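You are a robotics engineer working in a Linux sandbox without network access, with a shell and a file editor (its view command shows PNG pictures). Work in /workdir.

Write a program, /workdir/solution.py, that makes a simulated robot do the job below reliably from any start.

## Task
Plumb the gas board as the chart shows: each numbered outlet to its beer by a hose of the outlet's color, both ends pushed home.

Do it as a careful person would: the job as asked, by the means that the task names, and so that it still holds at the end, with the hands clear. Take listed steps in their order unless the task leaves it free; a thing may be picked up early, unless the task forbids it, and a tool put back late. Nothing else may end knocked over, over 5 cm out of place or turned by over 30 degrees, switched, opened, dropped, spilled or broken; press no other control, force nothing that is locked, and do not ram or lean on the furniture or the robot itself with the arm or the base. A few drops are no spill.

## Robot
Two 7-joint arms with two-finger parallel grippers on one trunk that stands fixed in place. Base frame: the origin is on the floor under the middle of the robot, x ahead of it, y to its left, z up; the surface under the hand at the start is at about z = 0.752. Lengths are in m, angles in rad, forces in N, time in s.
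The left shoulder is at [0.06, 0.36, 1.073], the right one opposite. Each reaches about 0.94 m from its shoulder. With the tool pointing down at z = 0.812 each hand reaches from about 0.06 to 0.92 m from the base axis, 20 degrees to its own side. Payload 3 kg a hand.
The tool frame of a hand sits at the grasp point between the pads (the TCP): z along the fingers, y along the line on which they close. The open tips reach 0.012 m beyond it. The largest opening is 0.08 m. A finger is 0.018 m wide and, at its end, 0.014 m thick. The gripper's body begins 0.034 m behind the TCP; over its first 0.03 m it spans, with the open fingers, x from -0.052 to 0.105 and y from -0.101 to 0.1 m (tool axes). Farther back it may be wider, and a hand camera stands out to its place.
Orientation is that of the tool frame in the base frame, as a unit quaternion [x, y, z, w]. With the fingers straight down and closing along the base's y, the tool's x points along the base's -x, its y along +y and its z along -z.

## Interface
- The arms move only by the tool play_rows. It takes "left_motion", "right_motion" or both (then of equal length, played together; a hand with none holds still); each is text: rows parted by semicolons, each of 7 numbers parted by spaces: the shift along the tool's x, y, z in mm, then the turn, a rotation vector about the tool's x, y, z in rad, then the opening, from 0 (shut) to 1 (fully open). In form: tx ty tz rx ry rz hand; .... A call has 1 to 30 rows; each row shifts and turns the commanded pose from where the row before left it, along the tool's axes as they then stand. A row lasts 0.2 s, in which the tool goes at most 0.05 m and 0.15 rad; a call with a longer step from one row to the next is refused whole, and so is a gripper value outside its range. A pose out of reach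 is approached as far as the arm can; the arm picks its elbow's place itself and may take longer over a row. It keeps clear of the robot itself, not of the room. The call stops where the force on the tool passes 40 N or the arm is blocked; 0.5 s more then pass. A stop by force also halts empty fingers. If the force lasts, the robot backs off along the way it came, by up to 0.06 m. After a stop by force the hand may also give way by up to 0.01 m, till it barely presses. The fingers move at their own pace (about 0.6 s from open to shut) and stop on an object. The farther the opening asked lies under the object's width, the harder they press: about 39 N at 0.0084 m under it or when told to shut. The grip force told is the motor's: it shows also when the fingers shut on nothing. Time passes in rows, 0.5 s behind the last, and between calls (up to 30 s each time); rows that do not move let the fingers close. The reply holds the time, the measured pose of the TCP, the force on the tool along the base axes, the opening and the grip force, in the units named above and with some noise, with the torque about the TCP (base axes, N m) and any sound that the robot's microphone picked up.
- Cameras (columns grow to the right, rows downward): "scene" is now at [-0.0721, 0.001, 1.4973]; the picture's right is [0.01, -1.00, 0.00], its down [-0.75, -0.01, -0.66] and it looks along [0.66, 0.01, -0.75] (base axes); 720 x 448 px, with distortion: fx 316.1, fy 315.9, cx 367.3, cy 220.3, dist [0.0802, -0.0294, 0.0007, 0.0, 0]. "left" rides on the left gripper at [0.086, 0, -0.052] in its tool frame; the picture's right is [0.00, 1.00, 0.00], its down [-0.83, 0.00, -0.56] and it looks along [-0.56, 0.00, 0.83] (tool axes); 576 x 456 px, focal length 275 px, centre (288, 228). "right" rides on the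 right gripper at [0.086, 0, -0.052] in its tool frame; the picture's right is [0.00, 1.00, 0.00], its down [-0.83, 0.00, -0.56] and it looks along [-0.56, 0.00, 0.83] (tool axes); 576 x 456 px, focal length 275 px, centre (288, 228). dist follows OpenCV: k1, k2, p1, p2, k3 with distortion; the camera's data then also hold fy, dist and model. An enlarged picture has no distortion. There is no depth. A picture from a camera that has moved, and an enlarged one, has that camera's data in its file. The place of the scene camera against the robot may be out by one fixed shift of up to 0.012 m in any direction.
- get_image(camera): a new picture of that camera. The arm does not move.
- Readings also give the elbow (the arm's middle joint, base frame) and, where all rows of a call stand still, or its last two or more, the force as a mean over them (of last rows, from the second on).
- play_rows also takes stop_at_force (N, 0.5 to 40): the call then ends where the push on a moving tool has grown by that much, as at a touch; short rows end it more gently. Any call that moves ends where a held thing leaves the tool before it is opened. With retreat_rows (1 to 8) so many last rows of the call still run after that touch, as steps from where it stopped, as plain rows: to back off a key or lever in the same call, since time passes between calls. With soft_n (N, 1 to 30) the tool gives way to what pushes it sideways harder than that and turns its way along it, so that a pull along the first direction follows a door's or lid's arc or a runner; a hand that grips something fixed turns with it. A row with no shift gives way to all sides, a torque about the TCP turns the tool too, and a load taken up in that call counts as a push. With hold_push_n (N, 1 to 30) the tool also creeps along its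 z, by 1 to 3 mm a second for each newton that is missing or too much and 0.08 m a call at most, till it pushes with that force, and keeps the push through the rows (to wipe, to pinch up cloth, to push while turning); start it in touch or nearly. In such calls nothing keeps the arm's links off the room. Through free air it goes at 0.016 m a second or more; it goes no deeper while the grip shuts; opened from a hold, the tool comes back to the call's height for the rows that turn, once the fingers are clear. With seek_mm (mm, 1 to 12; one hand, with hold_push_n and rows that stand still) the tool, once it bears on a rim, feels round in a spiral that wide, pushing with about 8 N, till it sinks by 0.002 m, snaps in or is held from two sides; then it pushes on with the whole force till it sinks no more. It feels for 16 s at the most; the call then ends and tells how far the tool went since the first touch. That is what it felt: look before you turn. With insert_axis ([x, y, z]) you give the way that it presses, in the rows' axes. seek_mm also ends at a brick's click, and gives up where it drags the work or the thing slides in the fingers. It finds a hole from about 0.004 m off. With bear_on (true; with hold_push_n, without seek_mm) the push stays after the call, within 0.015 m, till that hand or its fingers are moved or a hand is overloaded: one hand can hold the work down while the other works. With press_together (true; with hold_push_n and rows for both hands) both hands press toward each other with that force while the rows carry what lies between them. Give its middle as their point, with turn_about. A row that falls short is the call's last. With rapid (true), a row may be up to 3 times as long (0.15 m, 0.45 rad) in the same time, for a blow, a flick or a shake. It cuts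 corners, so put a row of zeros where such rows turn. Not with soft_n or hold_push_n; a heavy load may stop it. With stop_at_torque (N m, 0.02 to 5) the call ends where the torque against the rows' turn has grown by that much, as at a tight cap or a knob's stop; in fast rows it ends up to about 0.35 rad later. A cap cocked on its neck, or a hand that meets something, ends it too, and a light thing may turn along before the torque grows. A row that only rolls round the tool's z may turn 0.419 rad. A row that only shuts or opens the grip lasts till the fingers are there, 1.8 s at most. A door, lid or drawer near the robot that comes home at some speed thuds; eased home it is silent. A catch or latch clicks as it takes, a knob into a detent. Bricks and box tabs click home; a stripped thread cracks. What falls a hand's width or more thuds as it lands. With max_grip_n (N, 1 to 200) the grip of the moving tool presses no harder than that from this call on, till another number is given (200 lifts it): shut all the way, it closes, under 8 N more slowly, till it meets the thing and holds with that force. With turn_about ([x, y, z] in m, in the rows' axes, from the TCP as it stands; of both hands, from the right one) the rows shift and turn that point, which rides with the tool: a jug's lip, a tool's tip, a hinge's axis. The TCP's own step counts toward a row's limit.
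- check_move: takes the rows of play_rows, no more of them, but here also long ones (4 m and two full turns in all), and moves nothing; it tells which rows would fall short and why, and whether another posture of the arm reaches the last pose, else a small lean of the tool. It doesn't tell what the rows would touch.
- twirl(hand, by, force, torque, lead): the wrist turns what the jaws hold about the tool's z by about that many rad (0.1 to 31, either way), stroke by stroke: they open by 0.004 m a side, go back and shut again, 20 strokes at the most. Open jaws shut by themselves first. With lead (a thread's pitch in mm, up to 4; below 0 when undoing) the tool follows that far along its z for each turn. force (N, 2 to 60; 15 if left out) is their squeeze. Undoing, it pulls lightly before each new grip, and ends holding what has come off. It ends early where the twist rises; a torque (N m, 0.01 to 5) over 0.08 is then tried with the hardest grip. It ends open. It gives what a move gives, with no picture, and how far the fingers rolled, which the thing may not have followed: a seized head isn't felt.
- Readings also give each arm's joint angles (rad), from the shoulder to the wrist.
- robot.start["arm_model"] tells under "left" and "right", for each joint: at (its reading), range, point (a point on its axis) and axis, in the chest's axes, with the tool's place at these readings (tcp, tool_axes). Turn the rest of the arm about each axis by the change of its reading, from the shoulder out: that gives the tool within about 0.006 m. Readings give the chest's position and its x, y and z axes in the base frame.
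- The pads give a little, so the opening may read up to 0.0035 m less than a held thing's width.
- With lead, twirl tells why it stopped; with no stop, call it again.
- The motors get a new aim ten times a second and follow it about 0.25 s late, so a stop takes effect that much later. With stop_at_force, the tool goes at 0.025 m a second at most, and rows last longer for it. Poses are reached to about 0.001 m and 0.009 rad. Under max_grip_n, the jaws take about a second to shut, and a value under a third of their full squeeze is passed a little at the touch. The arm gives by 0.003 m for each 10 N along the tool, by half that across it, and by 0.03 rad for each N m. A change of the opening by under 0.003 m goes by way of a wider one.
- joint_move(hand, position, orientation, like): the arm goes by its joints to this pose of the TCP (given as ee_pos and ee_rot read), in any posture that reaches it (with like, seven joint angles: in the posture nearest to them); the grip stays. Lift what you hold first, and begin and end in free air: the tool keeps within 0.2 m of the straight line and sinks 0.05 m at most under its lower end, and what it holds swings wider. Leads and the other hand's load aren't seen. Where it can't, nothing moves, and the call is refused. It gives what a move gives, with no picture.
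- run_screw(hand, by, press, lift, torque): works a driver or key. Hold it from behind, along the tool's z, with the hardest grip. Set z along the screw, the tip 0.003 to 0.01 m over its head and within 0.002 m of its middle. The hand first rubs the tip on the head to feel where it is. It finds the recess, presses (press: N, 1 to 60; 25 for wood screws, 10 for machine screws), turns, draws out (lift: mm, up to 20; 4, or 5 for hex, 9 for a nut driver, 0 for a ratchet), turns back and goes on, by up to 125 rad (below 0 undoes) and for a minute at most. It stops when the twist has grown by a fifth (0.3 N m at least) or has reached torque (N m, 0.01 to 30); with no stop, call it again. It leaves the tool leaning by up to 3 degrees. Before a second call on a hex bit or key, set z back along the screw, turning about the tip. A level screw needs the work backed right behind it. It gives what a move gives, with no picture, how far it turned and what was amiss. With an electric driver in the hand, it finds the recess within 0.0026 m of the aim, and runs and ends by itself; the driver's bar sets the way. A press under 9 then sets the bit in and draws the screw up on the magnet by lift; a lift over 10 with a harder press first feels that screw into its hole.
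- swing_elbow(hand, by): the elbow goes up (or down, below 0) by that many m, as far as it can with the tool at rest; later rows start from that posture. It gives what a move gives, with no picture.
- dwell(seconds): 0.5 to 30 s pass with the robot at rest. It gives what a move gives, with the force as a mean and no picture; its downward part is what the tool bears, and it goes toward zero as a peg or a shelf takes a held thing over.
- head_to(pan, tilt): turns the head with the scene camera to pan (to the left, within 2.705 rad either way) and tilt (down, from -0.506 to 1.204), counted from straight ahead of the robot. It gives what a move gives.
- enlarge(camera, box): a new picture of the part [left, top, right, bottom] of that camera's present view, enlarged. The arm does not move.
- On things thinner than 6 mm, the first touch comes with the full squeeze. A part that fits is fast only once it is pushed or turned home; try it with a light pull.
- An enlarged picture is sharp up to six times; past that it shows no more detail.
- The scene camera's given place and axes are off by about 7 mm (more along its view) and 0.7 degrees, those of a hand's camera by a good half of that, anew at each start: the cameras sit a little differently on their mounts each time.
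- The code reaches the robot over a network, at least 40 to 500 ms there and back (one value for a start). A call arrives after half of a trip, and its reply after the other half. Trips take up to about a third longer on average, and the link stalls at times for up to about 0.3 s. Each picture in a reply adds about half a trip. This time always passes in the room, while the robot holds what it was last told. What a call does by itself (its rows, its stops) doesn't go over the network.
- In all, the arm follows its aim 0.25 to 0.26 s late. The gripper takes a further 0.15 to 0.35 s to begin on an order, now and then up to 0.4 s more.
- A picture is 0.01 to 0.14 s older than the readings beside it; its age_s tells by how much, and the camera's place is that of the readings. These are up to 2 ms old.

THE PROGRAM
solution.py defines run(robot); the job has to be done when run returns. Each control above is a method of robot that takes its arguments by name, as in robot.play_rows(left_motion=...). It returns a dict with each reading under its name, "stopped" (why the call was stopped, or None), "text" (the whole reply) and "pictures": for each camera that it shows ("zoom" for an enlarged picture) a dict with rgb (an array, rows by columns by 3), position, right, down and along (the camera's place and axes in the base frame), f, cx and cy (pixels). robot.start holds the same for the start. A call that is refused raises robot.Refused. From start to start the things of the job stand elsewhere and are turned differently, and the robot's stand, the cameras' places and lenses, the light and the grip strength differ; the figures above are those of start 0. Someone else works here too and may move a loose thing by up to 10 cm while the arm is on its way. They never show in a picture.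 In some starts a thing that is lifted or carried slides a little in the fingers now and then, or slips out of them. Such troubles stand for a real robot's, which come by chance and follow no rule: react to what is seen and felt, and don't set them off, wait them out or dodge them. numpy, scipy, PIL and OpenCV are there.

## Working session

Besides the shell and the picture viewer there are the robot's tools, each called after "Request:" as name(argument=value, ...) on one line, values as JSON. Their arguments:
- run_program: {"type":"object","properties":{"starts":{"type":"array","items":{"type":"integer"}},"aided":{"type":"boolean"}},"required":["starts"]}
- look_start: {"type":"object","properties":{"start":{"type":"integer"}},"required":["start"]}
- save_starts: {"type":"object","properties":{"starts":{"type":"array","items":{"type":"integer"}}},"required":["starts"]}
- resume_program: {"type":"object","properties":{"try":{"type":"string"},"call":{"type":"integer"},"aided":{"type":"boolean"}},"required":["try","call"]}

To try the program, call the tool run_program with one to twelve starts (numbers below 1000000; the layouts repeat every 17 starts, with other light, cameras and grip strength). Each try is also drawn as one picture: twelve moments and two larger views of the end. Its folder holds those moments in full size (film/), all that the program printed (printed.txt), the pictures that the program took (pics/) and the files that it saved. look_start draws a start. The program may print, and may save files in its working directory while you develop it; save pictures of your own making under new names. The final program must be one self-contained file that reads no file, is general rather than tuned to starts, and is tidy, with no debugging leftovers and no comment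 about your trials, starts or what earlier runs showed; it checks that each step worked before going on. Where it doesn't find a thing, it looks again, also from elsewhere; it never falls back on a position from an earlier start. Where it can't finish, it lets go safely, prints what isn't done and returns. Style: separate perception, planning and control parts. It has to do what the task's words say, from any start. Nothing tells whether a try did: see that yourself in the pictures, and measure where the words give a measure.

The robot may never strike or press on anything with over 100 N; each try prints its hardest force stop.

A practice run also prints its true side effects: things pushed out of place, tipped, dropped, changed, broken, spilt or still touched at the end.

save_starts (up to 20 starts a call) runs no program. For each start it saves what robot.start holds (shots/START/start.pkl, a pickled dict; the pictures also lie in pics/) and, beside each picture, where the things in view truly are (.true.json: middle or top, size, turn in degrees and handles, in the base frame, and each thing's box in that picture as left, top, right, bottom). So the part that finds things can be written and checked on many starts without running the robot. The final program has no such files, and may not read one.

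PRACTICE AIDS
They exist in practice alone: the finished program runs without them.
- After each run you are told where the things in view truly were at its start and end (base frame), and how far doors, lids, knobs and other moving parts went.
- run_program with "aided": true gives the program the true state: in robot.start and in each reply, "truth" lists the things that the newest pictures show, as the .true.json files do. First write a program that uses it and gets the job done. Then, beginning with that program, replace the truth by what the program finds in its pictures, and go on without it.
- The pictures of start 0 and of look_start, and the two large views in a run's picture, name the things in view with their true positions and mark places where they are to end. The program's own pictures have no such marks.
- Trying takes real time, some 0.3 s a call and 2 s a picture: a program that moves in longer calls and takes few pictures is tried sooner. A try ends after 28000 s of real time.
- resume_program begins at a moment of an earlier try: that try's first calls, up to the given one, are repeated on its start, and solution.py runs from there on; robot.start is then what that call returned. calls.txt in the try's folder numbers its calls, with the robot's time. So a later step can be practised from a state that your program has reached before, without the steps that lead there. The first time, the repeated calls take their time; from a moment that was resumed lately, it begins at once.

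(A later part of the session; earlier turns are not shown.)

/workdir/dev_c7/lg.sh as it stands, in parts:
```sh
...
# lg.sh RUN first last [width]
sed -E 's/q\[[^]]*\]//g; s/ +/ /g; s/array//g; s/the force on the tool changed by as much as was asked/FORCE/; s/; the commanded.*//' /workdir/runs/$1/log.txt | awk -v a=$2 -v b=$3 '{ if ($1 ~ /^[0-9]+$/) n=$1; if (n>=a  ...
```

Request:
run_program(starts=[68,80,83,87], aided=true)

```text
start 68: the program ran to its end; ended at 1820 s after 952 calls; force stops 0; side effects: none; picture: runs/021_start68/film.png
truly, at the start (base frame, m): red gas hose middle [0.488, 0.344, 0.744]; red hose plug middle [0.469, 0.25, 0.748], turned -170.0 degrees; red hose plug middle [0.536, 0.261, 0.748], turned -171.0 degrees; red gas hose middle [0.619, -0.427, 0.744]; red hose plug middle [0.587, -0.337, 0.748], turned -1.0 degrees; red hose plug middle [0.655, -0.339, 0.748], turned -1.0 degrees; red gas hose middle [0.736, 0.317, 0.744]; red hose plug middle [0.721, 0.223, 0.748], turned -169.0 degrees; red hose plug middle [0.787, 0.236, 0.748], turned -169.0 degrees; red gas hose middle [0.721, -0.366, 0.744]; red hose plug middle [0.73, -0.271, 0.748], turned -26.0 degrees; red hose plug middle [0.791, -0.301, 0.748], turned -26.0 degrees; blue gas hose middle [0.64, 0.359, 0.744]; blue hose plug middle [0.593, 0.276, 0.748], turned 171.0 degrees; blue hose plug middle [0.66, 0.266, 0.748], turned 171.0 degrees; blue gas hose middle [0.462, -0.396, 0.744]
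truly, at the end (base frame, m): red gas hose middle [0.706, -0.045, 0.778]; red hose plug middle [0.72, 0.086, 0.782], turned 0.0 degrees; red hose plug middle [0.632, -0.145, 0.782], turned 180.0 degrees; red gas hose middle [0.735, -0.02, 0.789]; red hose plug middle [0.72, -0.145, 0.782], turned 180.0 degrees; red hose plug middle [0.676, 0.085, 0.781], turned 0.0 degrees; red gas hose middle [0.66, 0.062, 0.785]; red hose plug middle [0.575, 0.089, 0.761], turned 90.0 degrees; red hose plug middle [0.575, 0.031, 0.762], turned 92.0 degrees; red gas hose middle [0.587, -0.046, 0.786]; red hose plug middle [0.5, -0.145, 0.782], turned 179.0 degrees; red hose plug middle [0.632, 0.086, 0.782], turned 1.0 degrees; blue gas hose middle [0.559, -0.021, 0.784]; blue hose plug middle [0.5, 0.086, 0.782], turned 0.0 degrees; blue hose plug middle [0.544, -0.145, 0.782], turned 180.0 degrees; blue gas hose middle [0.632, -0.014, 0.78]
Setback: forced
The hose slipped out of the left hand.
The hose slipped out of the right hand.
The hose slipped out of the left hand.
The hose slipped out of the right hand.
Setback: forced
The hose slipped out of the left hand.
The hose slipped out of the left hand.
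The hose slipped out of the right hand.
Setback: no hose that is needed lies where it can be taken
Setback: no hose that is needed lies where it can be taken
Setback: no hose that is needed lies where it can be taken
Setback: no hose that is needed lies where it can be taken
Setback: no hose that is needed lies where it can be taken
Setback: no hose that is needed lies where it can be taken
Setback: no hose that is needed lies where it can be taken
Setback: no hose that is needed lies where it can be taken
Setback: no hose that is needed lies where it can be taken
Setback: no hose that is needed lies where it can be taken
Setback: no hose that is needed lies where it can be taken
Setback: no hose that is needed lies where it can be taken
Setback: no hose that is needed lies where it can be taken
Setback: no hose that is needed lies where it can be taken
Setback: no hose that is needed lies where it can be taken
Setback: no hose that is needed lies where it can be taken
Setback: no hose that is needed lies where it can be taken
Setback: no hose that is needed lies where it can be taken
Setback: no hose that is needed lies where it can be taken
Setback: no hose that is needed lies where it can be taken
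Setback: no hose that is needed lies where it can be taken
Setback: no hose that is needed lies where it can be taken
Setback: no hose that is needed lies where it can be taken
Setback: no hose that is needed lies where it can be taken
Not done: outlet 4 has 0 of its two plugs home.

start 80: the program ran to its end; ended at 2860 s after 1417 calls; force stops 0; side effects: none; picture: runs/021_start80/film.png
truly, at the start (base frame, m): red gas hose middle [0.47, 0.306, 0.744]; red hose plug middle [0.451, 0.212, 0.748], turned -170.0 degrees; red hose plug middle [0.518, 0.224, 0.748], turned -170.0 degrees; red gas hose middle [0.609, -0.373, 0.744]; red hose plug middle [0.583, -0.28, 0.748], turned -5.0 degrees; red hose plug middle [0.651, -0.287, 0.748], turned -5.0 degrees; red gas hose middle [0.722, 0.358, 0.744]; red hose plug middle [0.688, 0.269, 0.748], turned 180.0 degrees; red hose plug middle [0.756, 0.269, 0.748], turned 180.0 degrees; red gas hose middle [0.793, -0.344, 0.744]; red hose plug middle [0.733, -0.27, 0.748], turned 18.0 degrees; red hose plug middle [0.797, -0.249, 0.748], turned 18.0 degrees; blue gas hose middle [0.582, 0.317, 0.744]; blue hose plug middle [0.563, 0.223, 0.748], turned -170.0 degrees; blue hose plug middle [0.63, 0.234, 0.748], turned -171.0 degrees; blue gas hose middle [0.47, -0.367, 0.744]
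truly, at the end (base frame, m): red gas hose middle [0.706, -0.045, 0.777]; red hose plug middle [0.72, 0.086, 0.782], turned 0.0 degrees; red hose plug middle [0.632, -0.145, 0.782], turned 180.0 degrees; red gas hose middle [0.735, -0.02, 0.786]; red hose plug middle [0.72, -0.145, 0.782], turned 180.0 degrees; red hose plug middle [0.676, 0.086, 0.782], turned 1.0 degrees; red gas hose middle [0.64, 0.065, 0.787]; red hose plug middle [0.549, 0.072, 0.764], turned 113.0 degrees; red hose plug middle [0.565, 0.015, 0.762], turned 104.0 degrees; red gas hose middle [0.589, -0.046, 0.788]; red hose plug middle [0.5, -0.145, 0.782], turned 179.0 degrees; red hose plug middle [0.632, 0.086, 0.782], turned -1.0 degrees; blue gas hose middle [0.553, -0.022, 0.801]; blue hose plug middle [0.544, -0.145, 0.782], turned -1.0 degrees; blue hose plug middle [0.5, 0.086, 0.782], turned -179.0 degrees; blue gas hose middle [0.607, -0.027, 0.789]
Setback: forced
The hose slipped out of the left hand.
The hose slipped out of the right hand.
The hose slipped out of the left hand.
The hose slipped out of the right hand.
Setback: forced
The hose slipped out of the left hand.
The hose slipped out of the left hand.
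The hose slipped out of the right hand.
Setback: the plug didn't latch
Setback: the plug didn't latch
Setback: the plug didn't latch
Setback: the plug didn't latch
Setback: the plug didn't latch
Setback: the plug didn't latch
Setback: no hose that is needed lies where it can be taken
Setback: no hose that is needed lies where it can be taken
Setback: no hose that is needed lies where it can be taken
Setback: no hose that is needed lies where it can be taken
Setback: no hose that is needed lies where it can be taken
Setback: no hose that is needed lies where it can be taken
Setback: no hose that is needed lies where it can be taken
Setback: no hose that is needed lies where it can be taken
Setback: no hose that is needed lies where it can be taken
Setback: no hose that is needed lies where it can be taken
Setback: no hose that is needed lies where it can be taken
Setback: no hose that is needed lies where it can be taken
Setback: no hose that is needed lies where it can be taken
Setback: no hose that is needed lies where it can be taken
Setback: no hose that is needed lies where it can be taken
Setback: no hose that is needed lies where it can be taken
Setback: no hose that is needed lies where it can be taken
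Setback: no hose that is needed lies where it can be taken
Setback: no hose that is needed lies where it can be taken
Setback: no hose that is needed lies where it can be taken
Setback: no hose that is needed lies where it can be taken
Setback: no hose that is needed lies where it can be taken
Setback: no hose that is needed lies where it can be taken
Setback: no hose that is needed lies where it can be taken
Not done: outlet 4 has 0 of its two plugs home.

start 83: the program ran to its end; ended at 985 s after 570 calls; force stops 0; side effects: none; picture: runs/021_start83/film.png
truly, at the start (base frame, m): red gas hose middle [0.521, 0.354, 0.744]; red hose plug middle [0.466, 0.275, 0.748], turned 166.0 degrees; red hose plug middle [0.532, 0.258, 0.748], turned 165.0 degrees; red gas hose middle [0.635, -0.344, 0.744]; red hose plug middle [0.582, -0.264, 0.748], turned 13.0 degrees; red hose plug middle [0.648, -0.249, 0.748], turned 13.0 degrees; red gas hose middle [0.694, 0.396, 0.744]; red hose plug middle [0.71, 0.302, 0.748], turned -150.0 degrees; red hose plug middle [0.768, 0.336, 0.748], turned -150.0 degrees; red gas hose middle [0.738, -0.344, 0.744]; red hose plug middle [0.696, -0.258, 0.748], turned 5.0 degrees; red hose plug middle [0.764, -0.252, 0.748], turned 5.0 degrees; blue gas hose middle [0.604, 0.371, 0.744]; blue hose plug middle [0.572, 0.28, 0.748], turned -178.0 degrees; blue hose plug middle [0.64, 0.282, 0.748], turned -178.0 degrees; blue gas hose middle [0.488, -0.317, 0.744]
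truly, at the end (base frame, m): red gas hose middle [0.704, 0.005, 0.781]; red hose plug middle [0.632, -0.095, 0.782], turned 0.0 degrees; red hose plug middle [0.72, 0.135, 0.782], turned 180.0 degrees; red gas hose middle [0.734, 0.03, 0.791]; red hose plug middle [0.72, -0.095, 0.782], turned 180.0 degrees; red hose plug middle [0.676, 0.135, 0.782], turned 1.0 degrees; red gas hose middle [0.628, 0.02, 0.785]; red hose plug middle [0.588, 0.135, 0.782], turned 1.0 degrees; red hose plug middle [0.588, -0.095, 0.782], turned 179.0 degrees; red gas hose middle [0.587, 0.004, 0.782]; red hose plug middle [0.5, -0.095, 0.782], turned 179.0 degrees; red hose plug middle [0.632, 0.135, 0.782], turned 0.0 degrees; blue gas hose middle [0.559, 0.029, 0.788]; blue hose plug middle [0.5, 0.135, 0.782], turned 1.0 degrees; blue hose plug middle [0.544, -0.095, 0.781], turned -179.0 degrees; blue gas hose middle [0.632, 0.036, 0.776]
Setback: forced
The hose slipped out of the right hand.
The hose slipped out of the left hand.
The hose slipped out of the right hand.
The hose slipped out of the left hand.
Setback: forced
The hose slipped out of the right hand.
The hose slipped out of the right hand.
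The hose slipped out of the left hand.
All lines are plumbed as the chart shows.

start 87: the program ran to its end; ended at 1072 s after 603 calls; force stops 0; side effects: none; picture: runs/021_start87/film.png
truly, at the start (base frame, m): red gas hose middle [0.501, 0.341, 0.744]; red hose plug middle [0.469, 0.251, 0.748], turned -179.0 degrees; red hose plug middle [0.537, 0.252, 0.748], turned -179.0 degrees; red gas hose middle [0.583, -0.414, 0.744]; red hose plug middle [0.581, -0.318, 0.748], turned -20.0 degrees; red hose plug middle [0.645, -0.341, 0.748], turned -20.0 degrees; red gas hose middle [0.769, 0.352, 0.744]; red hose plug middle [0.7, 0.285, 0.748], turned 155.0 degrees; red hose plug middle [0.762, 0.256, 0.748], turned 155.0 degrees; red gas hose middle [0.738, -0.379, 0.744]; red hose plug middle [0.734, -0.283, 0.748], turned -19.0 degrees; red hose plug middle [0.798, -0.305, 0.748], turned -19.0 degrees; blue gas hose middle [0.615, 0.307, 0.744]; blue hose plug middle [0.58, 0.218, 0.748], turned 179.0 degrees; blue hose plug middle [0.648, 0.217, 0.748], turned 179.0 degrees; blue gas hose middle [0.48, -0.44, 0.744]
truly, at the end (base frame, m): red gas hose middle [0.704, -0.045, 0.781]; red hose plug middle [0.632, -0.145, 0.782], turned 0.0 degrees; red hose plug middle [0.72, 0.086, 0.782], turned -180.0 degrees; red gas hose middle [0.734, -0.02, 0.788]; red hose plug middle [0.72, -0.145, 0.782], turned -180.0 degrees; red hose plug middle [0.676, 0.086, 0.782], turned 1.0 degrees; red gas hose middle [0.588, -0.045, 0.783]; red hose plug middle [0.5, -0.145, 0.782], turned 0.0 degrees; red hose plug middle [0.632, 0.086, 0.782], turned -180.0 degrees; red gas hose middle [0.591, -0.03, 0.808]; red hose plug middle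 [0.588, 0.086, 0.782], turned -180.0 degrees; red hose plug middle [0.588, -0.145, 0.782], turned -180.0 degrees; blue gas hose middle [0.559, -0.022, 0.778]; blue hose plug middle [0.5, 0.086, 0.782], turned 1.0 degrees; blue hose plug middle [0.544, -0.145, 0.782], turned 180.0 degrees; blue gas hose middle [0.632, -0.013, 0.779]
Setback: forced
The hose slipped out of the right hand.
The hose slipped out of the left hand.
The hose slipped out of the right hand.
The hose slipped out of the right hand.
Setback: forced
The hose slipped out of the left hand.
The hose slipped out of the left hand.
The hose slipped out of the right hand.
All lines are plumbed as the chart shows.
```

```bash
cd /workdir; cat tmp/v.py; grep -n "^##" runs/021_start68/log.txt | head -20;  grep -n "^##" runs/021_start80/log.txt | head -26
```

```text
import sys; sys.path.insert(0,'/workdir/dev')
from show import *
ims=[]
for a in sys.argv[3:]:
    r,idx=a.split(':'); D=load(r)
    for i in map(int,idx.split(',')): ims.append(label(view(D,i).rgb,f"{r[4:]} {i} {D['log'][i]['tag'][:22]} {D['log'][i]['camera']}"))
mont(ims,'/workdir/tmp/m.png',int(sys.argv[1]),float(sys.argv[2]))
66:## FORCED DROP right
69:## FORCED DROP left
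72:## Setback: forced
74:## The hose slipped out of the left hand.
173:## FORCED DROP right
180:## The hose slipped out of the right hand.
182:## The hose slipped out of the left hand.
333:## FORCED DROP right
339:## The hose slipped out of the right hand.
442:## FORCED DROP right
445:## FORCED DROP left
448:## Setback: forced
450:## The hose slipped out of the left hand.
558:## FORCED DROP left
565:## The hose slipped out of the left hand.
567:## The hose slipped out of the right hand.
703:## Setback: no hose that is needed lies where it can be taken
737:## Setback: no hose that is needed lies where it can be taken
771:## Setback: no hose that is needed lies where it can be taken
805:## Setback: no hose that is needed lies where it can be taken
67:## FORCED DROP right
70:## FORCED DROP left
73:## Setback: forced
75:## The hose slipped out of the left hand.
172:## FORCED DROP right
179:## The hose slipped out of the right hand.
181:## The hose slipped out of the left hand.
302:## FORCED DROP right
308:## The hose slipped out of the right hand.
410:## FORCED DROP right
413:## FORCED DROP left
416:## Setback: forced
418:## The hose slipped out of the left hand.
522:## FORCED DROP left
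529:## The hose slipped out of the left hand.
531:## The hose slipped out of the right hand.
674:## Setback: the plug didn't latch
740:## Setback: the plug didn't latch
863:## Setback: the plug didn't latch
921:## Setback: the plug didn't latch
1047:## Setback: the plug didn't latch
1101:## Setback: the plug didn't latch
1240:## Setback: no hose that is needed lies where it can be taken
1274:## Setback: no hose that is needed lies where it can be taken
1308:## Setback: no hose that is needed lies where it can be taken
1342:## Setback: no hose that is needed lies where it can be taken
```

View /workdir/runs/021_start68/film.png

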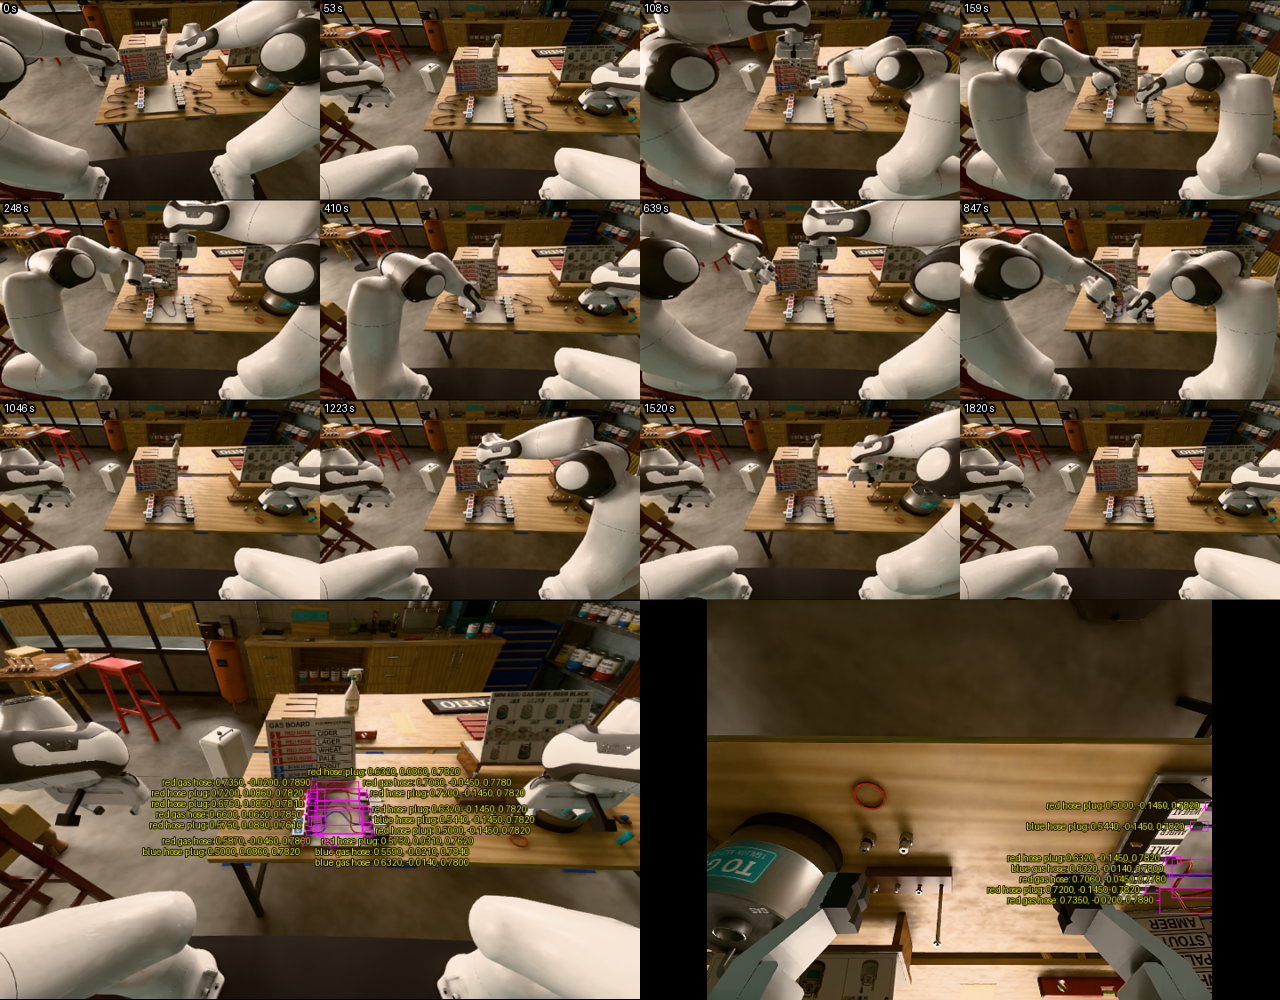

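```bash
cd /workdir; sed -n 550,737p runs/021_start68/log.txt | grep -v standing_out | sed -E 's/q\[[^]]*\]//g; s/ +/ /g; s/array//g; s/make_lines\///' | cut -c1-260 | awk 'NR<=60 || NR>=112'
```

```text
 448 take_free_plug/look_from/look picture 101 right
 seek_plugs 4.5s ('red', [(0.7, ([0.62 , 0.009, 0.998]), ([-0.46, -0.18, -0.87]))])
 hanging_plug 4.5s (0.7, ([ 0.0197, -0.0512, 0.0012]), ([-0.4557, -0.1789, -0.872 ]), 'err [-0.5 2.2 0.8] tilt 29/31')
 449 [750.3] take_free_plug/move | r [ 0.623 -0.034 1.007] F[0.6 0.2 0.2] op 16.8 40.2 
 450 take_free_plug/look picture 102 right
 451 [751.6] take_free_plug/settle/move | r [0.62 0.006 0.999] F[0.1 0.3 0.4] op 16.8 40.2 
 452 [752.4] take_free_plug/settle/step | r [0.619 0.005 0.999] F[0. 0.3 0.2] op 16.8 40.2 
 453 [753.1] take_free_plug/settle/step | r [0.619 0.005 0.998] F[-0.4 -0.6 0.5] op 16.8 40.2 
## FORCED DROP left
 454 [754.9] take_free_plug/_sg2/_drop | l [0.551 0.06 1.19 ] F[-0. 0. -0.] op 48.0 40.2 thud
 455 [756.2] take_free_plug/_sg2/_drop | l [0.551 0.06 1.19 ] F[-0. -0. -0.1] op 0.0 40.2 
 456 [757.4] take_free_plug/_sg2/set_grip/hold_still | r [0.619 0.006 0.998] F[ 0.1 -0.2 -0.1] op 0.0 0.0 
 457 take_free_plug/_mh2/measure_hold/look picture 103 right
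 held_plug 0.6s None
 458 [759.1] feel_holds/wait op 0.0 0.0 
## The hose slipped out of the left hand.
 459 [760.6] feel_holds/_sg2/set_grip/hold_still | l [0.551 0.06 1.19 ] F[-0.2 0. 0.3] op 26.9 0.0 
## The hose slipped out of the right hand.
 460 [761.8] feel_holds/_sg2/set_grip/hold_still | r [0.619 0.006 0.998] F[-0.2 0. 0.1] op 26.9 27.0 
 461 [764.7] take_up_work/park/swing | l [0.36 0.551 1.05 ] F[ 0.2 0.4 -0.7] op 26.9 27.0 
 462 [769.3] take_up_work/shed | r [ 0.57 -0.031 0.952] F[ 0.1 -0.3 0. ] op 26.9 79.3 
 463 [770.7] take_up_work/park/rise | r [ 0.57 -0.031 1.032] F[ 0.4 -0.1 0.2] op 26.9 79.3 
 464 [773.0] take_up_work/park/swing | r [ 0.36 -0.551 1.05 ] F[-1.2 -0.8 -0.6] op 26.9 79.3 
 465 take_up_work/check_sockets/look_at_board/look_closely/look picture 104 scene
 466 [777.1] take_up_work/fetch_hose/find_grasp/search_board/look_down/look_from/move | l [ 0.572 -0.008 1.039] F[-0.6 1.2 -0.4] op 79.6 79.3 
 467 take_up_work/fetch_hose/find_grasp/search_board/look_down/look_from/look picture 105 left
 468 [780.0] take_up_work/fetch_hose/find_grasp/search_board/look_down/park/swing | l [0.36 0.55 1.05] F[0.3 0.1 0. ] op 79.6 79.3 
 469 [783.8] take_up_work/fetch_hose/find_grasp/search_board/look_down/look_from/move | r [ 0.573 -0.052 1.037] F[ 0.2 -0.7 0.5] op 79.6 79.3 
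 470 take_up_work/fetch_hose/find_grasp/search_board/look_down/look_from/look picture 106 right
 471 [786.6] take_up_work/fetch_hose/find_grasp/search_board/look_down/park/swing | r [ 0.36 -0.55 1.05] F[ 0.3 0.5 -0.3] op 79.6 79.3 
 472 take_up_work/fetch_hose/find_grasp/search_board/look_closely/look picture 107 scene
 seek_plugs 6.9s ('red', [(0.73, ([ 0.729, -0.275, 0.746]), ([ 0.44, 0.9 , -0.03]))])
 seek_plugs 4.8s ('blue', [])
 473 [803.0] take_up_work/fetch_hose/set_out/swing | r [ 0.68 -0.276 1.09 ] F[ 0.3 -0.2 0.4] op 79.6 79.3 
 474 [805.1] take_up_work/fetch_hose/look_from/move | r [ 0.667 -0.246 0.87 ] F[-0.4 0. 0. ] op 79.6 30.0 
 475 take_up_work/fetch_hose/look_from/look picture 108 right
 476 [807.0] take_up_work/fetch_hose/look_from/move | r [ 0.728 -0.277 0.801] F[-0.3 -0.4 0.4] op 79.6 30.0 
 477 take_up_work/fetch_hose/look_from/look picture 109 right
 refit_spot 0.3s (True, (([-0.0017, 0.0011, -0.0005]), ([ 0.4225, 0.9 , -0.107 ]), 'err [-1.5 -0.4 -2.5] tilt 84/90'))
 478 [808.2] take_up_work/fetch_hose/settle/move | r [ 0.727 -0.274 0.78 ] F[-0.7 0.2 0.3] op 79.6 30.0 
 479 [808.9] take_up_work/fetch_hose/settle/step | r [ 0.727 -0.276 0.779] F[-0.3 0.3 0.7] op 79.6 30.0 
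 480 [811.1] take_up_work/fetch_hose | r [ 0.727 -0.274 0.762] F[-0.1 -0.1 0.3] op 79.6 30.0 
 481 [813.0] take_up_work/fetch_hose | r [ 0.725 -0.277 0.756] F[ 0.8 1.1 -0.1] op 79.6 30.0 
 482 [814.2] take_up_work/fetch_hose/_sg2/set_grip/hold_still | r [ 0.725 -0.277 0.756] F[ 0.2 -0.1 -0.1] op 79.6 16.7 
 483 [818.0] take_up_work/fetch_hose/move | r [ 0.681 -0.276 1.09 ] F[ 0.4 -0.2 -0.3] op 79.6 16.7 
 484 [819.0] feel_holds/wait op 79.6 16.6 
 485 take_free_plug/hold_up_for/_mh2/measure_hold/look picture 110 right
 held_plug 0.5s (([ 0.5, -0. , 10. ]), 22.9, 'was', ([0.2, 0. , 9.5]), 'err [-0.4 0.1 -0.5] tilt 87/88')
 486 [823.0] take_free_plug/hold_up_for/set_out/swing | r [ 0.554 -0.06 1.191] F[ 0. -0.7 0. ] op 79.6 16.9 
 487 [826.5] take_free_plug/hold_up_for/set_out/swing | l [0.601 0.199 1.056] F[ 0.5 1.1 -1.3] op 79.6 16.9 
 488 [828.9] take_free_plug/look_from/move | l [0.556 0.102 0.997] F[ 0.1 -0.1 0.4] op 59.7 16.9 
 489 take_free_plug/look_from/look picture 111 left
 490 [830.5] take_free_plug/look_from/move | l [0.645 0.1 0.996] F[ 0.3 -0.5 -0.3] op 59.7 16.9 
 491 take_free_plug/look_from/look picture 112 left
 seek_plugs 1.7s ('red', [(0.84, ([ 0.62 , -0.005, 0.999]), ([-0.46, 0.13, -0.88]))])
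 hanging_plug 1.7s (0.84, ([0.0199, 0.0547, 0.0024]), ([-0.4552, 0.1333, -0.8804]), 'err [-0.2 -2.1 1.9] tilt 28/30')
 492 [834.5] take_free_plug/move | l [0.623 0.038 1.008] F[ 0.2 -0.7 0.4] op 39.8 16.9 
 493 take_free_plug/look picture 113 left
 494 [835.8] take_free_plug/settle/move | l [ 0.621 -0.004 0.998] F[ 1.1 -0.4 -0.1] op 39.8 16.9 
 495 [836.5] take_free_plug/settle/step | l [ 0.621 -0.005 1. ] F[-0.2 0.1 0.4] op 39.8 16.9 
 543 [910.9] plug_in_second/plug_in/let_go/park/swing | l [0.361 0.549 1.05 ] F[ 0. -0.7 1.4] op 27.0 26.8 
 544 [912.0] feel_holds/wait op 27.0 26.8 
 545 take_up_work/check_sockets/look_at_board/look_closely/look picture 118 scene
 546 take_up_work/fetch_hose/find_grasp/search_from_head/look_closely/look picture 119 scene
 547 take_up_work/fetch_hose/find_grasp/search_from_head/look_closely/look picture 120 scene
 survey 0.4s ([], 0)
 survey 0.7s ([], 0)
 548 [918.1] take_up_work/fetch_hose/find_grasp/search_board/look_down/look_from/move | l [0.579 0.005 1.039] F[-0.6 0.2 0.1] op 79.3 26.8 
 549 take_up_work/fetch_hose/find_grasp/search_board/look_down/look_from/look picture 121 left
 550 [920.9] take_up_work/fetch_hose/find_grasp/search_board/look_down/park/swing | l [0.36 0.551 1.051] F[ 0.1 -0.5 -0.3] op 79.3 26.8 
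 551 [924.5] take_up_work/fetch_hose/find_grasp/search_board/look_down/look_from/move | r [ 0.58 -0.064 1.042] F[0.4 1.3 0.1] op 79.3 80.0 
 552 take_up_work/fetch_hose/find_grasp/search_board/look_down/look_from/look picture 122 right
 553 [927.0] take_up_work/fetch_hose/find_grasp/search_board/look_down/park/swing | r [ 0.36 -0.55 1.05] F[-1. -1.2 -0.4] op 79.3 80.0 
 554 take_up_work/fetch_hose/find_grasp/search_board/look_closely/look picture 123 scene
 seek_plugs 4.0s ('red', [(0.65, ([0.58 , 0.09 , 0.759]), ([-0.99, 0.03, -0.11]))])
 seek_plugs 2.7s ('blue', [])
 555 [937.3] take_up_work/fetch_hose/find_grasp/search_from_hands/look_down/look_from/move | l [0.568 0.3 1.029] F[-0.6 -0.3 0.4] op 79.3 80.0 
 556 take_up_work/fetch_hose/find_grasp/search_from_hands/look_down/look_from/look picture 124 left
 557 [940.1] take_up_work/fetch_hose/find_grasp/search_from_hands/look_down/park/swing | l [0.361 0.55 1.05 ] F[ 0. 0.4 -0.2] op 79.3 80.0 
 558 [942.6] take_up_work/fetch_hose/find_grasp/search_from_hands/look_down/look_from/move | r [ 0.564 -0.358 1.028] F[-0.9 -0.5 -1.1] op 79.3 80.0 
 559 take_up_work/fetch_hose/find_grasp/search_from_hands/look_down/look_from/look picture 125 right
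 560 [944.6] take_up_work/fetch_hose/find_grasp/search_from_hands/look_down/park/swing | r [ 0.36 -0.55 1.05] F[-0.3 -0.9 0.7] op 79.3 80.0 
 survey 0.1s ([], 0)
 survey 0.1s ([], 0)
## Setback: no hose that is needed lies where it can be taken
 561 [945.8] feel_holds/wait op 79.3 80.0 
 562 take_up_work/check_sockets/look_at_board/look_closely/look picture 126 scene
 563 take_up_work/fetch_hose/find_grasp/search_from_head/look_closely/look picture 127 scene
 564 take_up_work/fetch_hose/find_grasp/search_from_head/look_closely/look picture 128 scene
 survey 0.3s ([], 0)
 survey 0.5s ([], 0)
 565 [951.8] take_up_work/fetch_hose/find_grasp/search_board/look_down/look_from/move | l [0.594 0.012 1.041] F[0.5 0.3 0. ] op 79.3 80.0 
 566 take_up_work/fetch_hose/find_grasp/search_board/look_down/look_from/look picture 129 left
 567 [954.5] take_up_work/fetch_hose/find_grasp/search_board/look_down/park/swing | l [0.36 0.55 1.05] F[-0.5 0.5 1.3] op 79.3 80.0 
 568 [958.1] take_up_work/fetch_hose/find_grasp/search_board/look_down/look_from/move | r [ 0.594 -0.072 1.043] F[-0.1 0.2 0.3] op 79.3 80.0 
 569 take_up_work/fetch_hose/find_grasp/search_board/look_down/look_from/look picture 130 right
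 570 [960.6] take_up_work/fetch_hose/find_grasp/search_board/look_down/park/swing | r [ 0.36 -0.55 1.05] F[0.3 0.1 0.8] op 79.3 80.0 
 571 take_up_work/fetch_hose/find_grasp/search_board/look_closely/look picture 131 scene
 seek_plugs 3.5s ('red', [(0.65, ([0.579, 0.089, 0.759]), ([-1. , 0.02, -0.07]))])
 seek_plugs 2.7s ('blue', [])
 572 [970.5] take_up_work/fetch_hose/find_grasp/search_from_hands/look_down/look_from/move | l [0.566 0.302 1.028] F[ 0.1 -0.2 -1.3] op 79.3 80.0 
 573 take_up_work/fetch_hose/find_grasp/search_from_hands/look_down/look_from/look picture 132 left
 574 [972.7] take_up_work/fetch_hose/find_grasp/search_from_hands/look_down/park/swing | l [0.36 0.55 1.05] F[ 0.4 -0.3 -0.1] op 79.3 80.0 
 575 [975.4] take_up_work/fetch_hose/find_grasp/search_from_hands/look_down/look_from/move | r [ 0.565 -0.361 1.028] F[-0.3 -0.8 -0.2] op 79.3 80.0 
 576 take_up_work/fetch_hose/find_grasp/search_from_hands/look_down/look_from/look picture 133 right
 577 [977.4] take_up_work/fetch_hose/find_grasp/search_from_hands/look_down/park/swing | r [ 0.36 -0.55 1.05] F[ 0. -0.1 0.4] op 79.3 80.0 
 survey 0.1s ([], 0)
 survey 0.1s ([], 0)
## Setback: no hose that is needed lies where it can be taken
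```

```bash
cd /workdir; python3 tmp/v.py 3 0.75 021_start68:105,106,107,121,122,123
```

```text
(no output)
```

View /workdir/tmp/m.png

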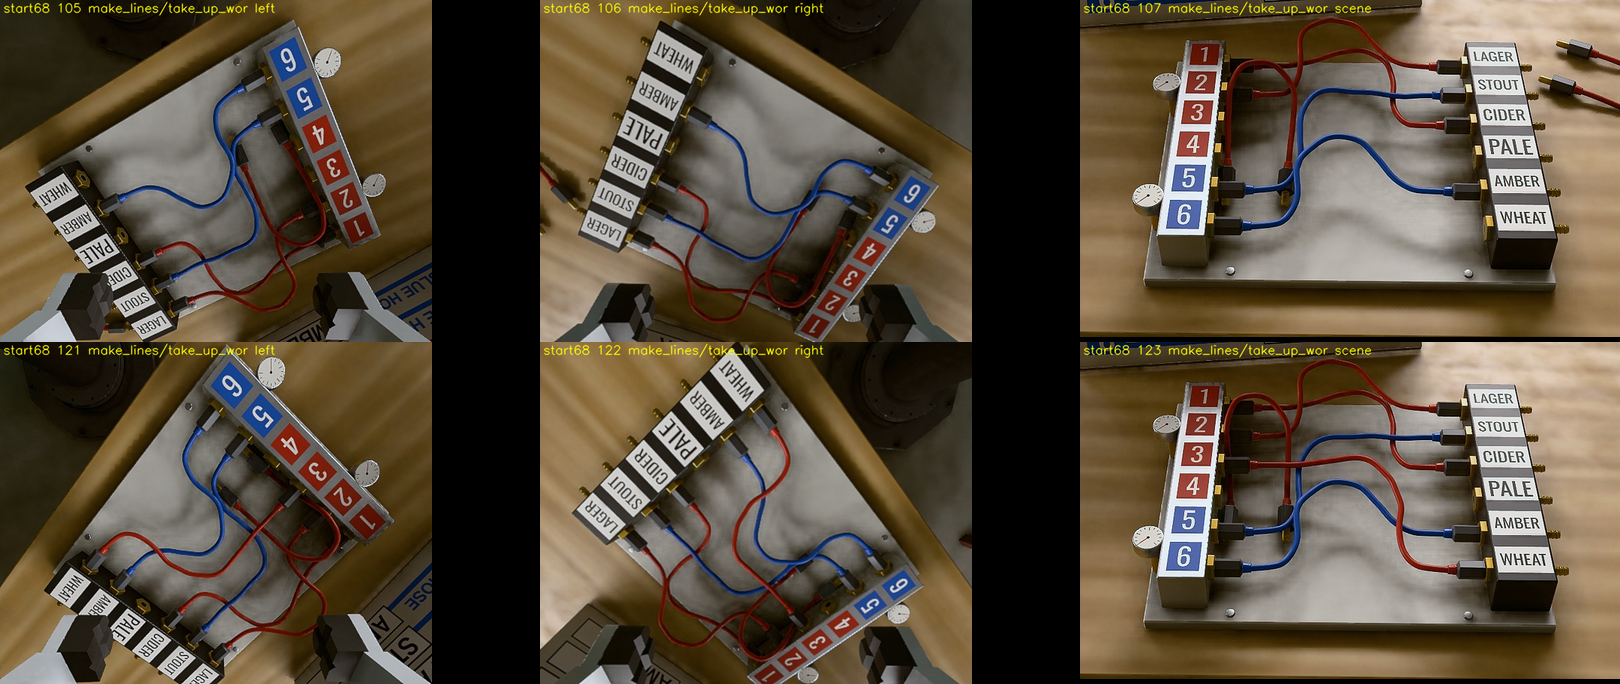

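```bash
cd /workdir; for d in runs/0{0,1}*; do if [ -f $d/log.txt ]; then n=$(grep -c "left the tool" $d/log.txt); f=$(grep -c "FORCED" $d/log.txt); s=$(grep -c "slipped" $d/log.txt); t=$(grep -c thud $d/log.txt); if [ $f = 0 ] && [ $((n+s+t)) -gt 0 ]; then echo $d left=$n slipped=$s thud=$t; fi; fi; done; ls runs | wc -l
```

```text
runs/011_start37 left=0 slipped=0 thud=1
runs/015_start56 left=0 slipped=0 thud=1
runs/016_start339863 left=0 slipped=0 thud=1
runs/019_start562213 left=1 slipped=1 thud=0
84
```

```bash
cd /workdir; sed -n 520,745p runs/021_start80/log.txt | grep -v standing_out | sed -E 's/q\[[^]]*\]//g; s/ +/ /g; s/array//g; s/make_lines\///; s/the force on the tool changed by as much as was asked/FORCE/; s/; the commanded.*//' | cut -c1-200 | grep -E "picture|seek_plugs|##|STOP|survey|held_plug|refit" | head -90
```

```text
## FORCED DROP left
 424 take_free_plug/_mh2/measure_hold/look picture 99 right
 held_plug 0.5s None
## The hose slipped out of the left hand.
## The hose slipped out of the right hand.
 432 take_up_work/check_sockets/look_at_board/look_closely/look picture 100 scene
 434 take_up_work/fetch_hose/find_grasp/search_board/look_down/look_from/look picture 101 left
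 437 take_up_work/fetch_hose/find_grasp/search_board/look_down/look_from/look picture 102 right
 439 take_up_work/fetch_hose/find_grasp/search_board/look_closely/look picture 103 scene
 seek_plugs 7.6s ('red', [])
 seek_plugs 5.1s ('blue', [])
 441 take_up_work/fetch_hose/find_grasp/search_board/look_down/look_from/look picture 104 left
 444 take_up_work/fetch_hose/find_grasp/search_board/look_down/look_from/look picture 105 right
 446 take_up_work/fetch_hose/find_grasp/search_board/look_closely/look picture 106 scene
 seek_plugs 8.1s ('red', [])
 seek_plugs 5.3s ('blue', [])
 447 take_up_work/fetch_hose/find_grasp/search_from_head/look_closely/look picture 107 scene
 448 take_up_work/fetch_hose/find_grasp/search_from_head/look_closely/look picture 108 scene
 survey 0.8s ([], 0)
 survey 1.5s ([('r', [0.734, -0.272], 1), ('r', [0.798, -0.251], 1)], 29)
 451 take_up_work/fetch_hose/look_from/look picture 109 right
 453 take_up_work/fetch_hose/look_from/look picture 110 right
 refit_spot 0.3s (True, (([-0.0005, -0.0001, 0.0003]), ([-0.3273, 0.9445, 0.0296]), 'err [-0.4 0.2 -0.1] tilt 92/90'))
 462 take_free_plug/hold_up_for/_mh2/measure_hold/look picture 111 right
 held_plug 1.0s (([-0. , 0. , 7.2]), 12.1, 'was', ([0.3, 0. , 7.5]), 'err [ 0. -0.5 -0.3] tilt 90/90')
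 466 take_free_plug/look_from/look picture 112 left
 468 take_free_plug/look_from/look picture 113 left
 seek_plugs 3.2s ('red', [(0.85, ([ 0.619, -0.005, 0.995]), ([-0.47, 0.14, -0.87]))])
 470 take_free_plug/look picture 114 left
 475 take_free_plug/_mh2/measure_hold/look picture 115 left
 held_plug 0.7s (([ 2.4, -0. , 0.9]), 1.2, 'was', ([2., 0., 0.]), 'err [-0.8 0. -1.3] tilt 29/30')
 478 plug_in_first/_mh2/measure_hold/look picture 116 left
 held_plug 0.7s (([ 2.3, -0. , 1.3]), 0.5, 'was', ([ 2.4, -0. , 0.9]), 'err [-0.2 0.6 -0.4] tilt 65/65')
 479 plug_in_first/plug_in/_mh2/measure_hold/look picture 117 right
 held_plug 0.7s (([0.3, 0. , 7.3]), 9.8, 'was', ([-0. , 0. , 7.2]), 'err [ 0.2 0.6 -0.5] tilt 92/93')
 483 [924.7] plug_in_first/plug_in/push_home/step | r [ 0.5 -0.141 0.789] F[ 3. 0.9 -0.2] op 15.9 16.5 snap STOP stopped in row 16 (right hand): FORCE
 495 plug_in_second/plug_in/_mh2/measure_hold/look picture 118 left
 held_plug 0.5s (([ 2. , -0. , 1.1]), 0.7, 'was', ([ 2.3, -0. , 1.3]), 'err [-0. 0.4 -0.2] tilt 90/90')
 500 [949.8] plug_in_second/plug_in/push_home/step | l [0.633 0.064 0.787] F[ 2.1 -3.1 0.9] op 15.8 26.6 STOP stopped in row 9 (left hand): FORCE
 501 [953.4] plug_in_second/plug_in/push_home/hold_still | l [0.631 0.077 0.785] F[ 1.1 -8.2 0.2] op 15.4 26.6 STOP stopped in row 2 (left hand): it sank and bears again, or is held from two sides
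 503 [957.2] plug_in_second/plug_in/push_home/step | l [0.631 0.077 0.785] F[-0.4 -1.1 -0.4] op 15.4 26.6 STOP stopped in row 10 (left hand): FORCE
 505 [961.9] plug_in_second/plug_in/push_home/step | l [0.631 0.078 0.786] F[ 2. -0.1 1.8] op 15.1 26.6 STOP stopped in row 14 (left hand): FORCE
 508 plug_in_second/plug_in/_mh2/measure_hold/look picture 119 left
 held_plug 0.4s (([ 1.9, -0. , 1.3]), 3.8, 'was', ([ 2. , -0. , 1.1]), 'err [ 0.2 1.6 -0.1] tilt 85/86')
 512 [974.1] plug_in_second/plug_in/push_home/step | l [0.632 0.077 0.783] F[-0.1 -0.2 0.1] op 14.9 26.6 STOP stopped in row 16 (left hand): FORCE
 513 [981.5] plug_in_second/plug_in/push_home/hold_still | l [0.631 0.077 0.784] F[ 1.4 -9.2 0.5] op 14.9 26.6 STOP stopped in row 2 (left hand): it sank and bears again, or is held from two sides
 517 [987.6] plug_in_second/plug_in/push_home/step | l [0.631 0.077 0.784] F[ 0.7 -3.2 0. ] op 14.9 26.6 STOP stopped in row 12 (left hand): FORCE
 523 [996.3] plug_in_second/plug_in/push_home/step | l [0.631 0.078 0.784] F[ 2.6 -3.6 2.3] op 14.9 26.6 STOP stopped in row 15 (left hand): FORCE
 530 plug_in_second/plug_in/_mh2/measure_hold/look picture 120 left
 held_plug 0.3s (([ 1.7, -0. , 1.5]), 1.4, 'was', ([ 1.9, -0. , 1.3]), 'err [0.4 0.9 0.7] tilt 91/90')
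 533 [1009.9] plug_in_second/plug_in/push_home/step | l [0.631 0.068 0.788] F[ 0.6 -3.6 -0.7] op 14.9 26.6 STOP stopped in row 11 (left hand): FORCE
 534 [1016.3] plug_in_second/plug_in/push_home/hold_still | l [0.632 0.078 0.785] F[ 0.5 -11.8 -0.3] op 14.9 26.6 STOP stopped in row 2 (left hand): it sank and bears again, or is held from two sides
 538 [1022.3] plug_in_second/plug_in/push_home/step | l [0.632 0.078 0.785] F[ 1.4 -1.2 0.6] op 14.9 26.6 STOP stopped in row 12 (left hand): FORCE
 540 [1027.1] plug_in_second/plug_in/push_home/step | l [0.632 0.078 0.785] F[ 0.7 -2. -0.6] op 14.9 26.6 STOP stopped in row 15 (left hand): FORCE
## Setback: the plug didn't latch
 547 plug_in_second/plug_in/_mh2/measure_hold/look picture 121 left
 held_plug 0.5s (([ 1.6, -0. , 1.3]), 2.0, 'was', ([ 1.7, -0. , 1.5]), 'err [0.1 1.2 0.7] tilt 90/89')
 551 [1044.8] plug_in_second/plug_in/push_home/step | l [0.632 0.077 0.784] F[ 3.8 -3.4 0.5] op 14.7 26.6 STOP stopped in row 16 (left hand): FORCE
 552 [1050.9] plug_in_second/plug_in/push_home/hold_still | l [0.633 0.078 0.784] F[ 0.7 -8.7 1.1] op 14.7 26.6 STOP stopped in row 2 (left hand): it sank and bears again, or is held from two sides
 556 [1056.8] plug_in_second/plug_in/push_home/step | l [0.632 0.078 0.784] F[ 1.1 -1.9 0. ] op 14.7 26.6 STOP stopped in row 11 (left hand): FORCE
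 560 [1063.5] plug_in_second/plug_in/push_home/step | l [0.632 0.079 0.785] F[-0.3 -2.8 0. ] op 14.7 26.6 STOP stopped in row 15 (left hand): FORCE
 565 plug_in_second/plug_in/_mh2/measure_hold/look picture 122 left
 held_plug 0.6s (([ 1.5, -0. , 1.7]), 2.3, 'was', ([ 1.6, -0. , 1.3]), 'err [ 0.4 1.7 -0.2] tilt 89/88')
 570 [1076.9] plug_in_second/plug_in/push_home/step | l [0.63 0.063 0.78 ] F[-0.9 -4.1 1.2] op 14.7 26.6 STOP stopped in row 9 (left hand): FORCE
 571 [1080.4] plug_in_second/plug_in/push_home/hold_still | l [0.632 0.077 0.784] F[ 0.6 -9.4 0.9] op 14.7 26.6 STOP stopped in row 2 (left hand): it sank and bears again, or is held from two sides
 578 [1089.3] plug_in_second/plug_in/push_home/step | l [0.631 0.077 0.784] F[-0.2 -3.2 -0.7] op 14.7 26.6 STOP stopped in row 11 (left hand): FORCE
 582 [1095.9] plug_in_second/plug_in/push_home/step | l [0.631 0.078 0.784] F[ 1.1 -3.3 0.2] op 14.7 26.6 STOP stopped in row 14 (left hand): FORCE
 587 plug_in_second/plug_in/_mh2/measure_hold/look picture 123 left
 held_plug 0.6s (([ 1.3, -0. , 1.1]), 2.2, 'was', ([ 1.5, -0. , 1.7]), 'err [-0.3 0.7 0.2] tilt 89/89')
 592 [1109.7] plug_in_second/plug_in/push_home/step | l [0.631 0.069 0.786] F[ 0.3 -1.5 -0.4] op 14.7 26.6 STOP stopped in row 11 (left hand): FORCE
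 593 [1115.1] plug_in_second/plug_in/push_home/hold_still | l [0.632 0.078 0.785] F[ 0.4 -9.1 -0.3] op 14.7 26.6 STOP stopped in row 2 (left hand): it sank and bears again, or is held from two sides
 597 [1121.0] plug_in_second/plug_in/push_home/step | l [0.632 0.078 0.785] F[ 0.5 -1.8 0.1] op 14.7 26.6 STOP stopped in row 10 (left hand): FORCE
 599 [1125.6] plug_in_second/plug_in/push_home/step | l [0.631 0.078 0.785] F[ 0.6 -3. 0. ] op 14.7 26.6 STOP stopped in row 15 (left hand): FORCE
## Setback: the plug didn't latch
```

```bash
cd /workdir; python3 tmp/v.py 3 0.75 021_start80:101,102,103,118,119,123; grep -n "thud" runs/011_start37/log.txt runs/015_start56/log.txt runs/016_start339863/log.txt | cut -c1-250
```

```text
runs/011_start37/log.txt:161: 130 [214.3] finish/set_grip/hold_still | r [ 0.722 -0.143  0.987] F[ 0.2  0.1 -0.3] q[ 0.1  0.6  0.   1.6  0.9  1.2 -1.8] op 39.9 39.5 thud, thud
runs/015_start56/log.txt:505: 406 [747.5] make_lines/let_end_hang/set_grip/hold_still | r [ 0.637 -0.083  1.036] F[ 0.  -0.3 -0.2] q[ 0.5  0.3 -0.   1.7 -0.   1.1 -1.1] op 16.3 59.7 thud
runs/016_start339863/log.txt:390: 321 [493.6] make_lines/let_end_hang/park/swing | r [ 0.359 -0.55   1.05 ] F[-0.1  0.5  0.5] q[-0.2 -0.6 -0.3  2.7 -0.2  1.1 -0.4] op 16.4 60.5 thud
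```

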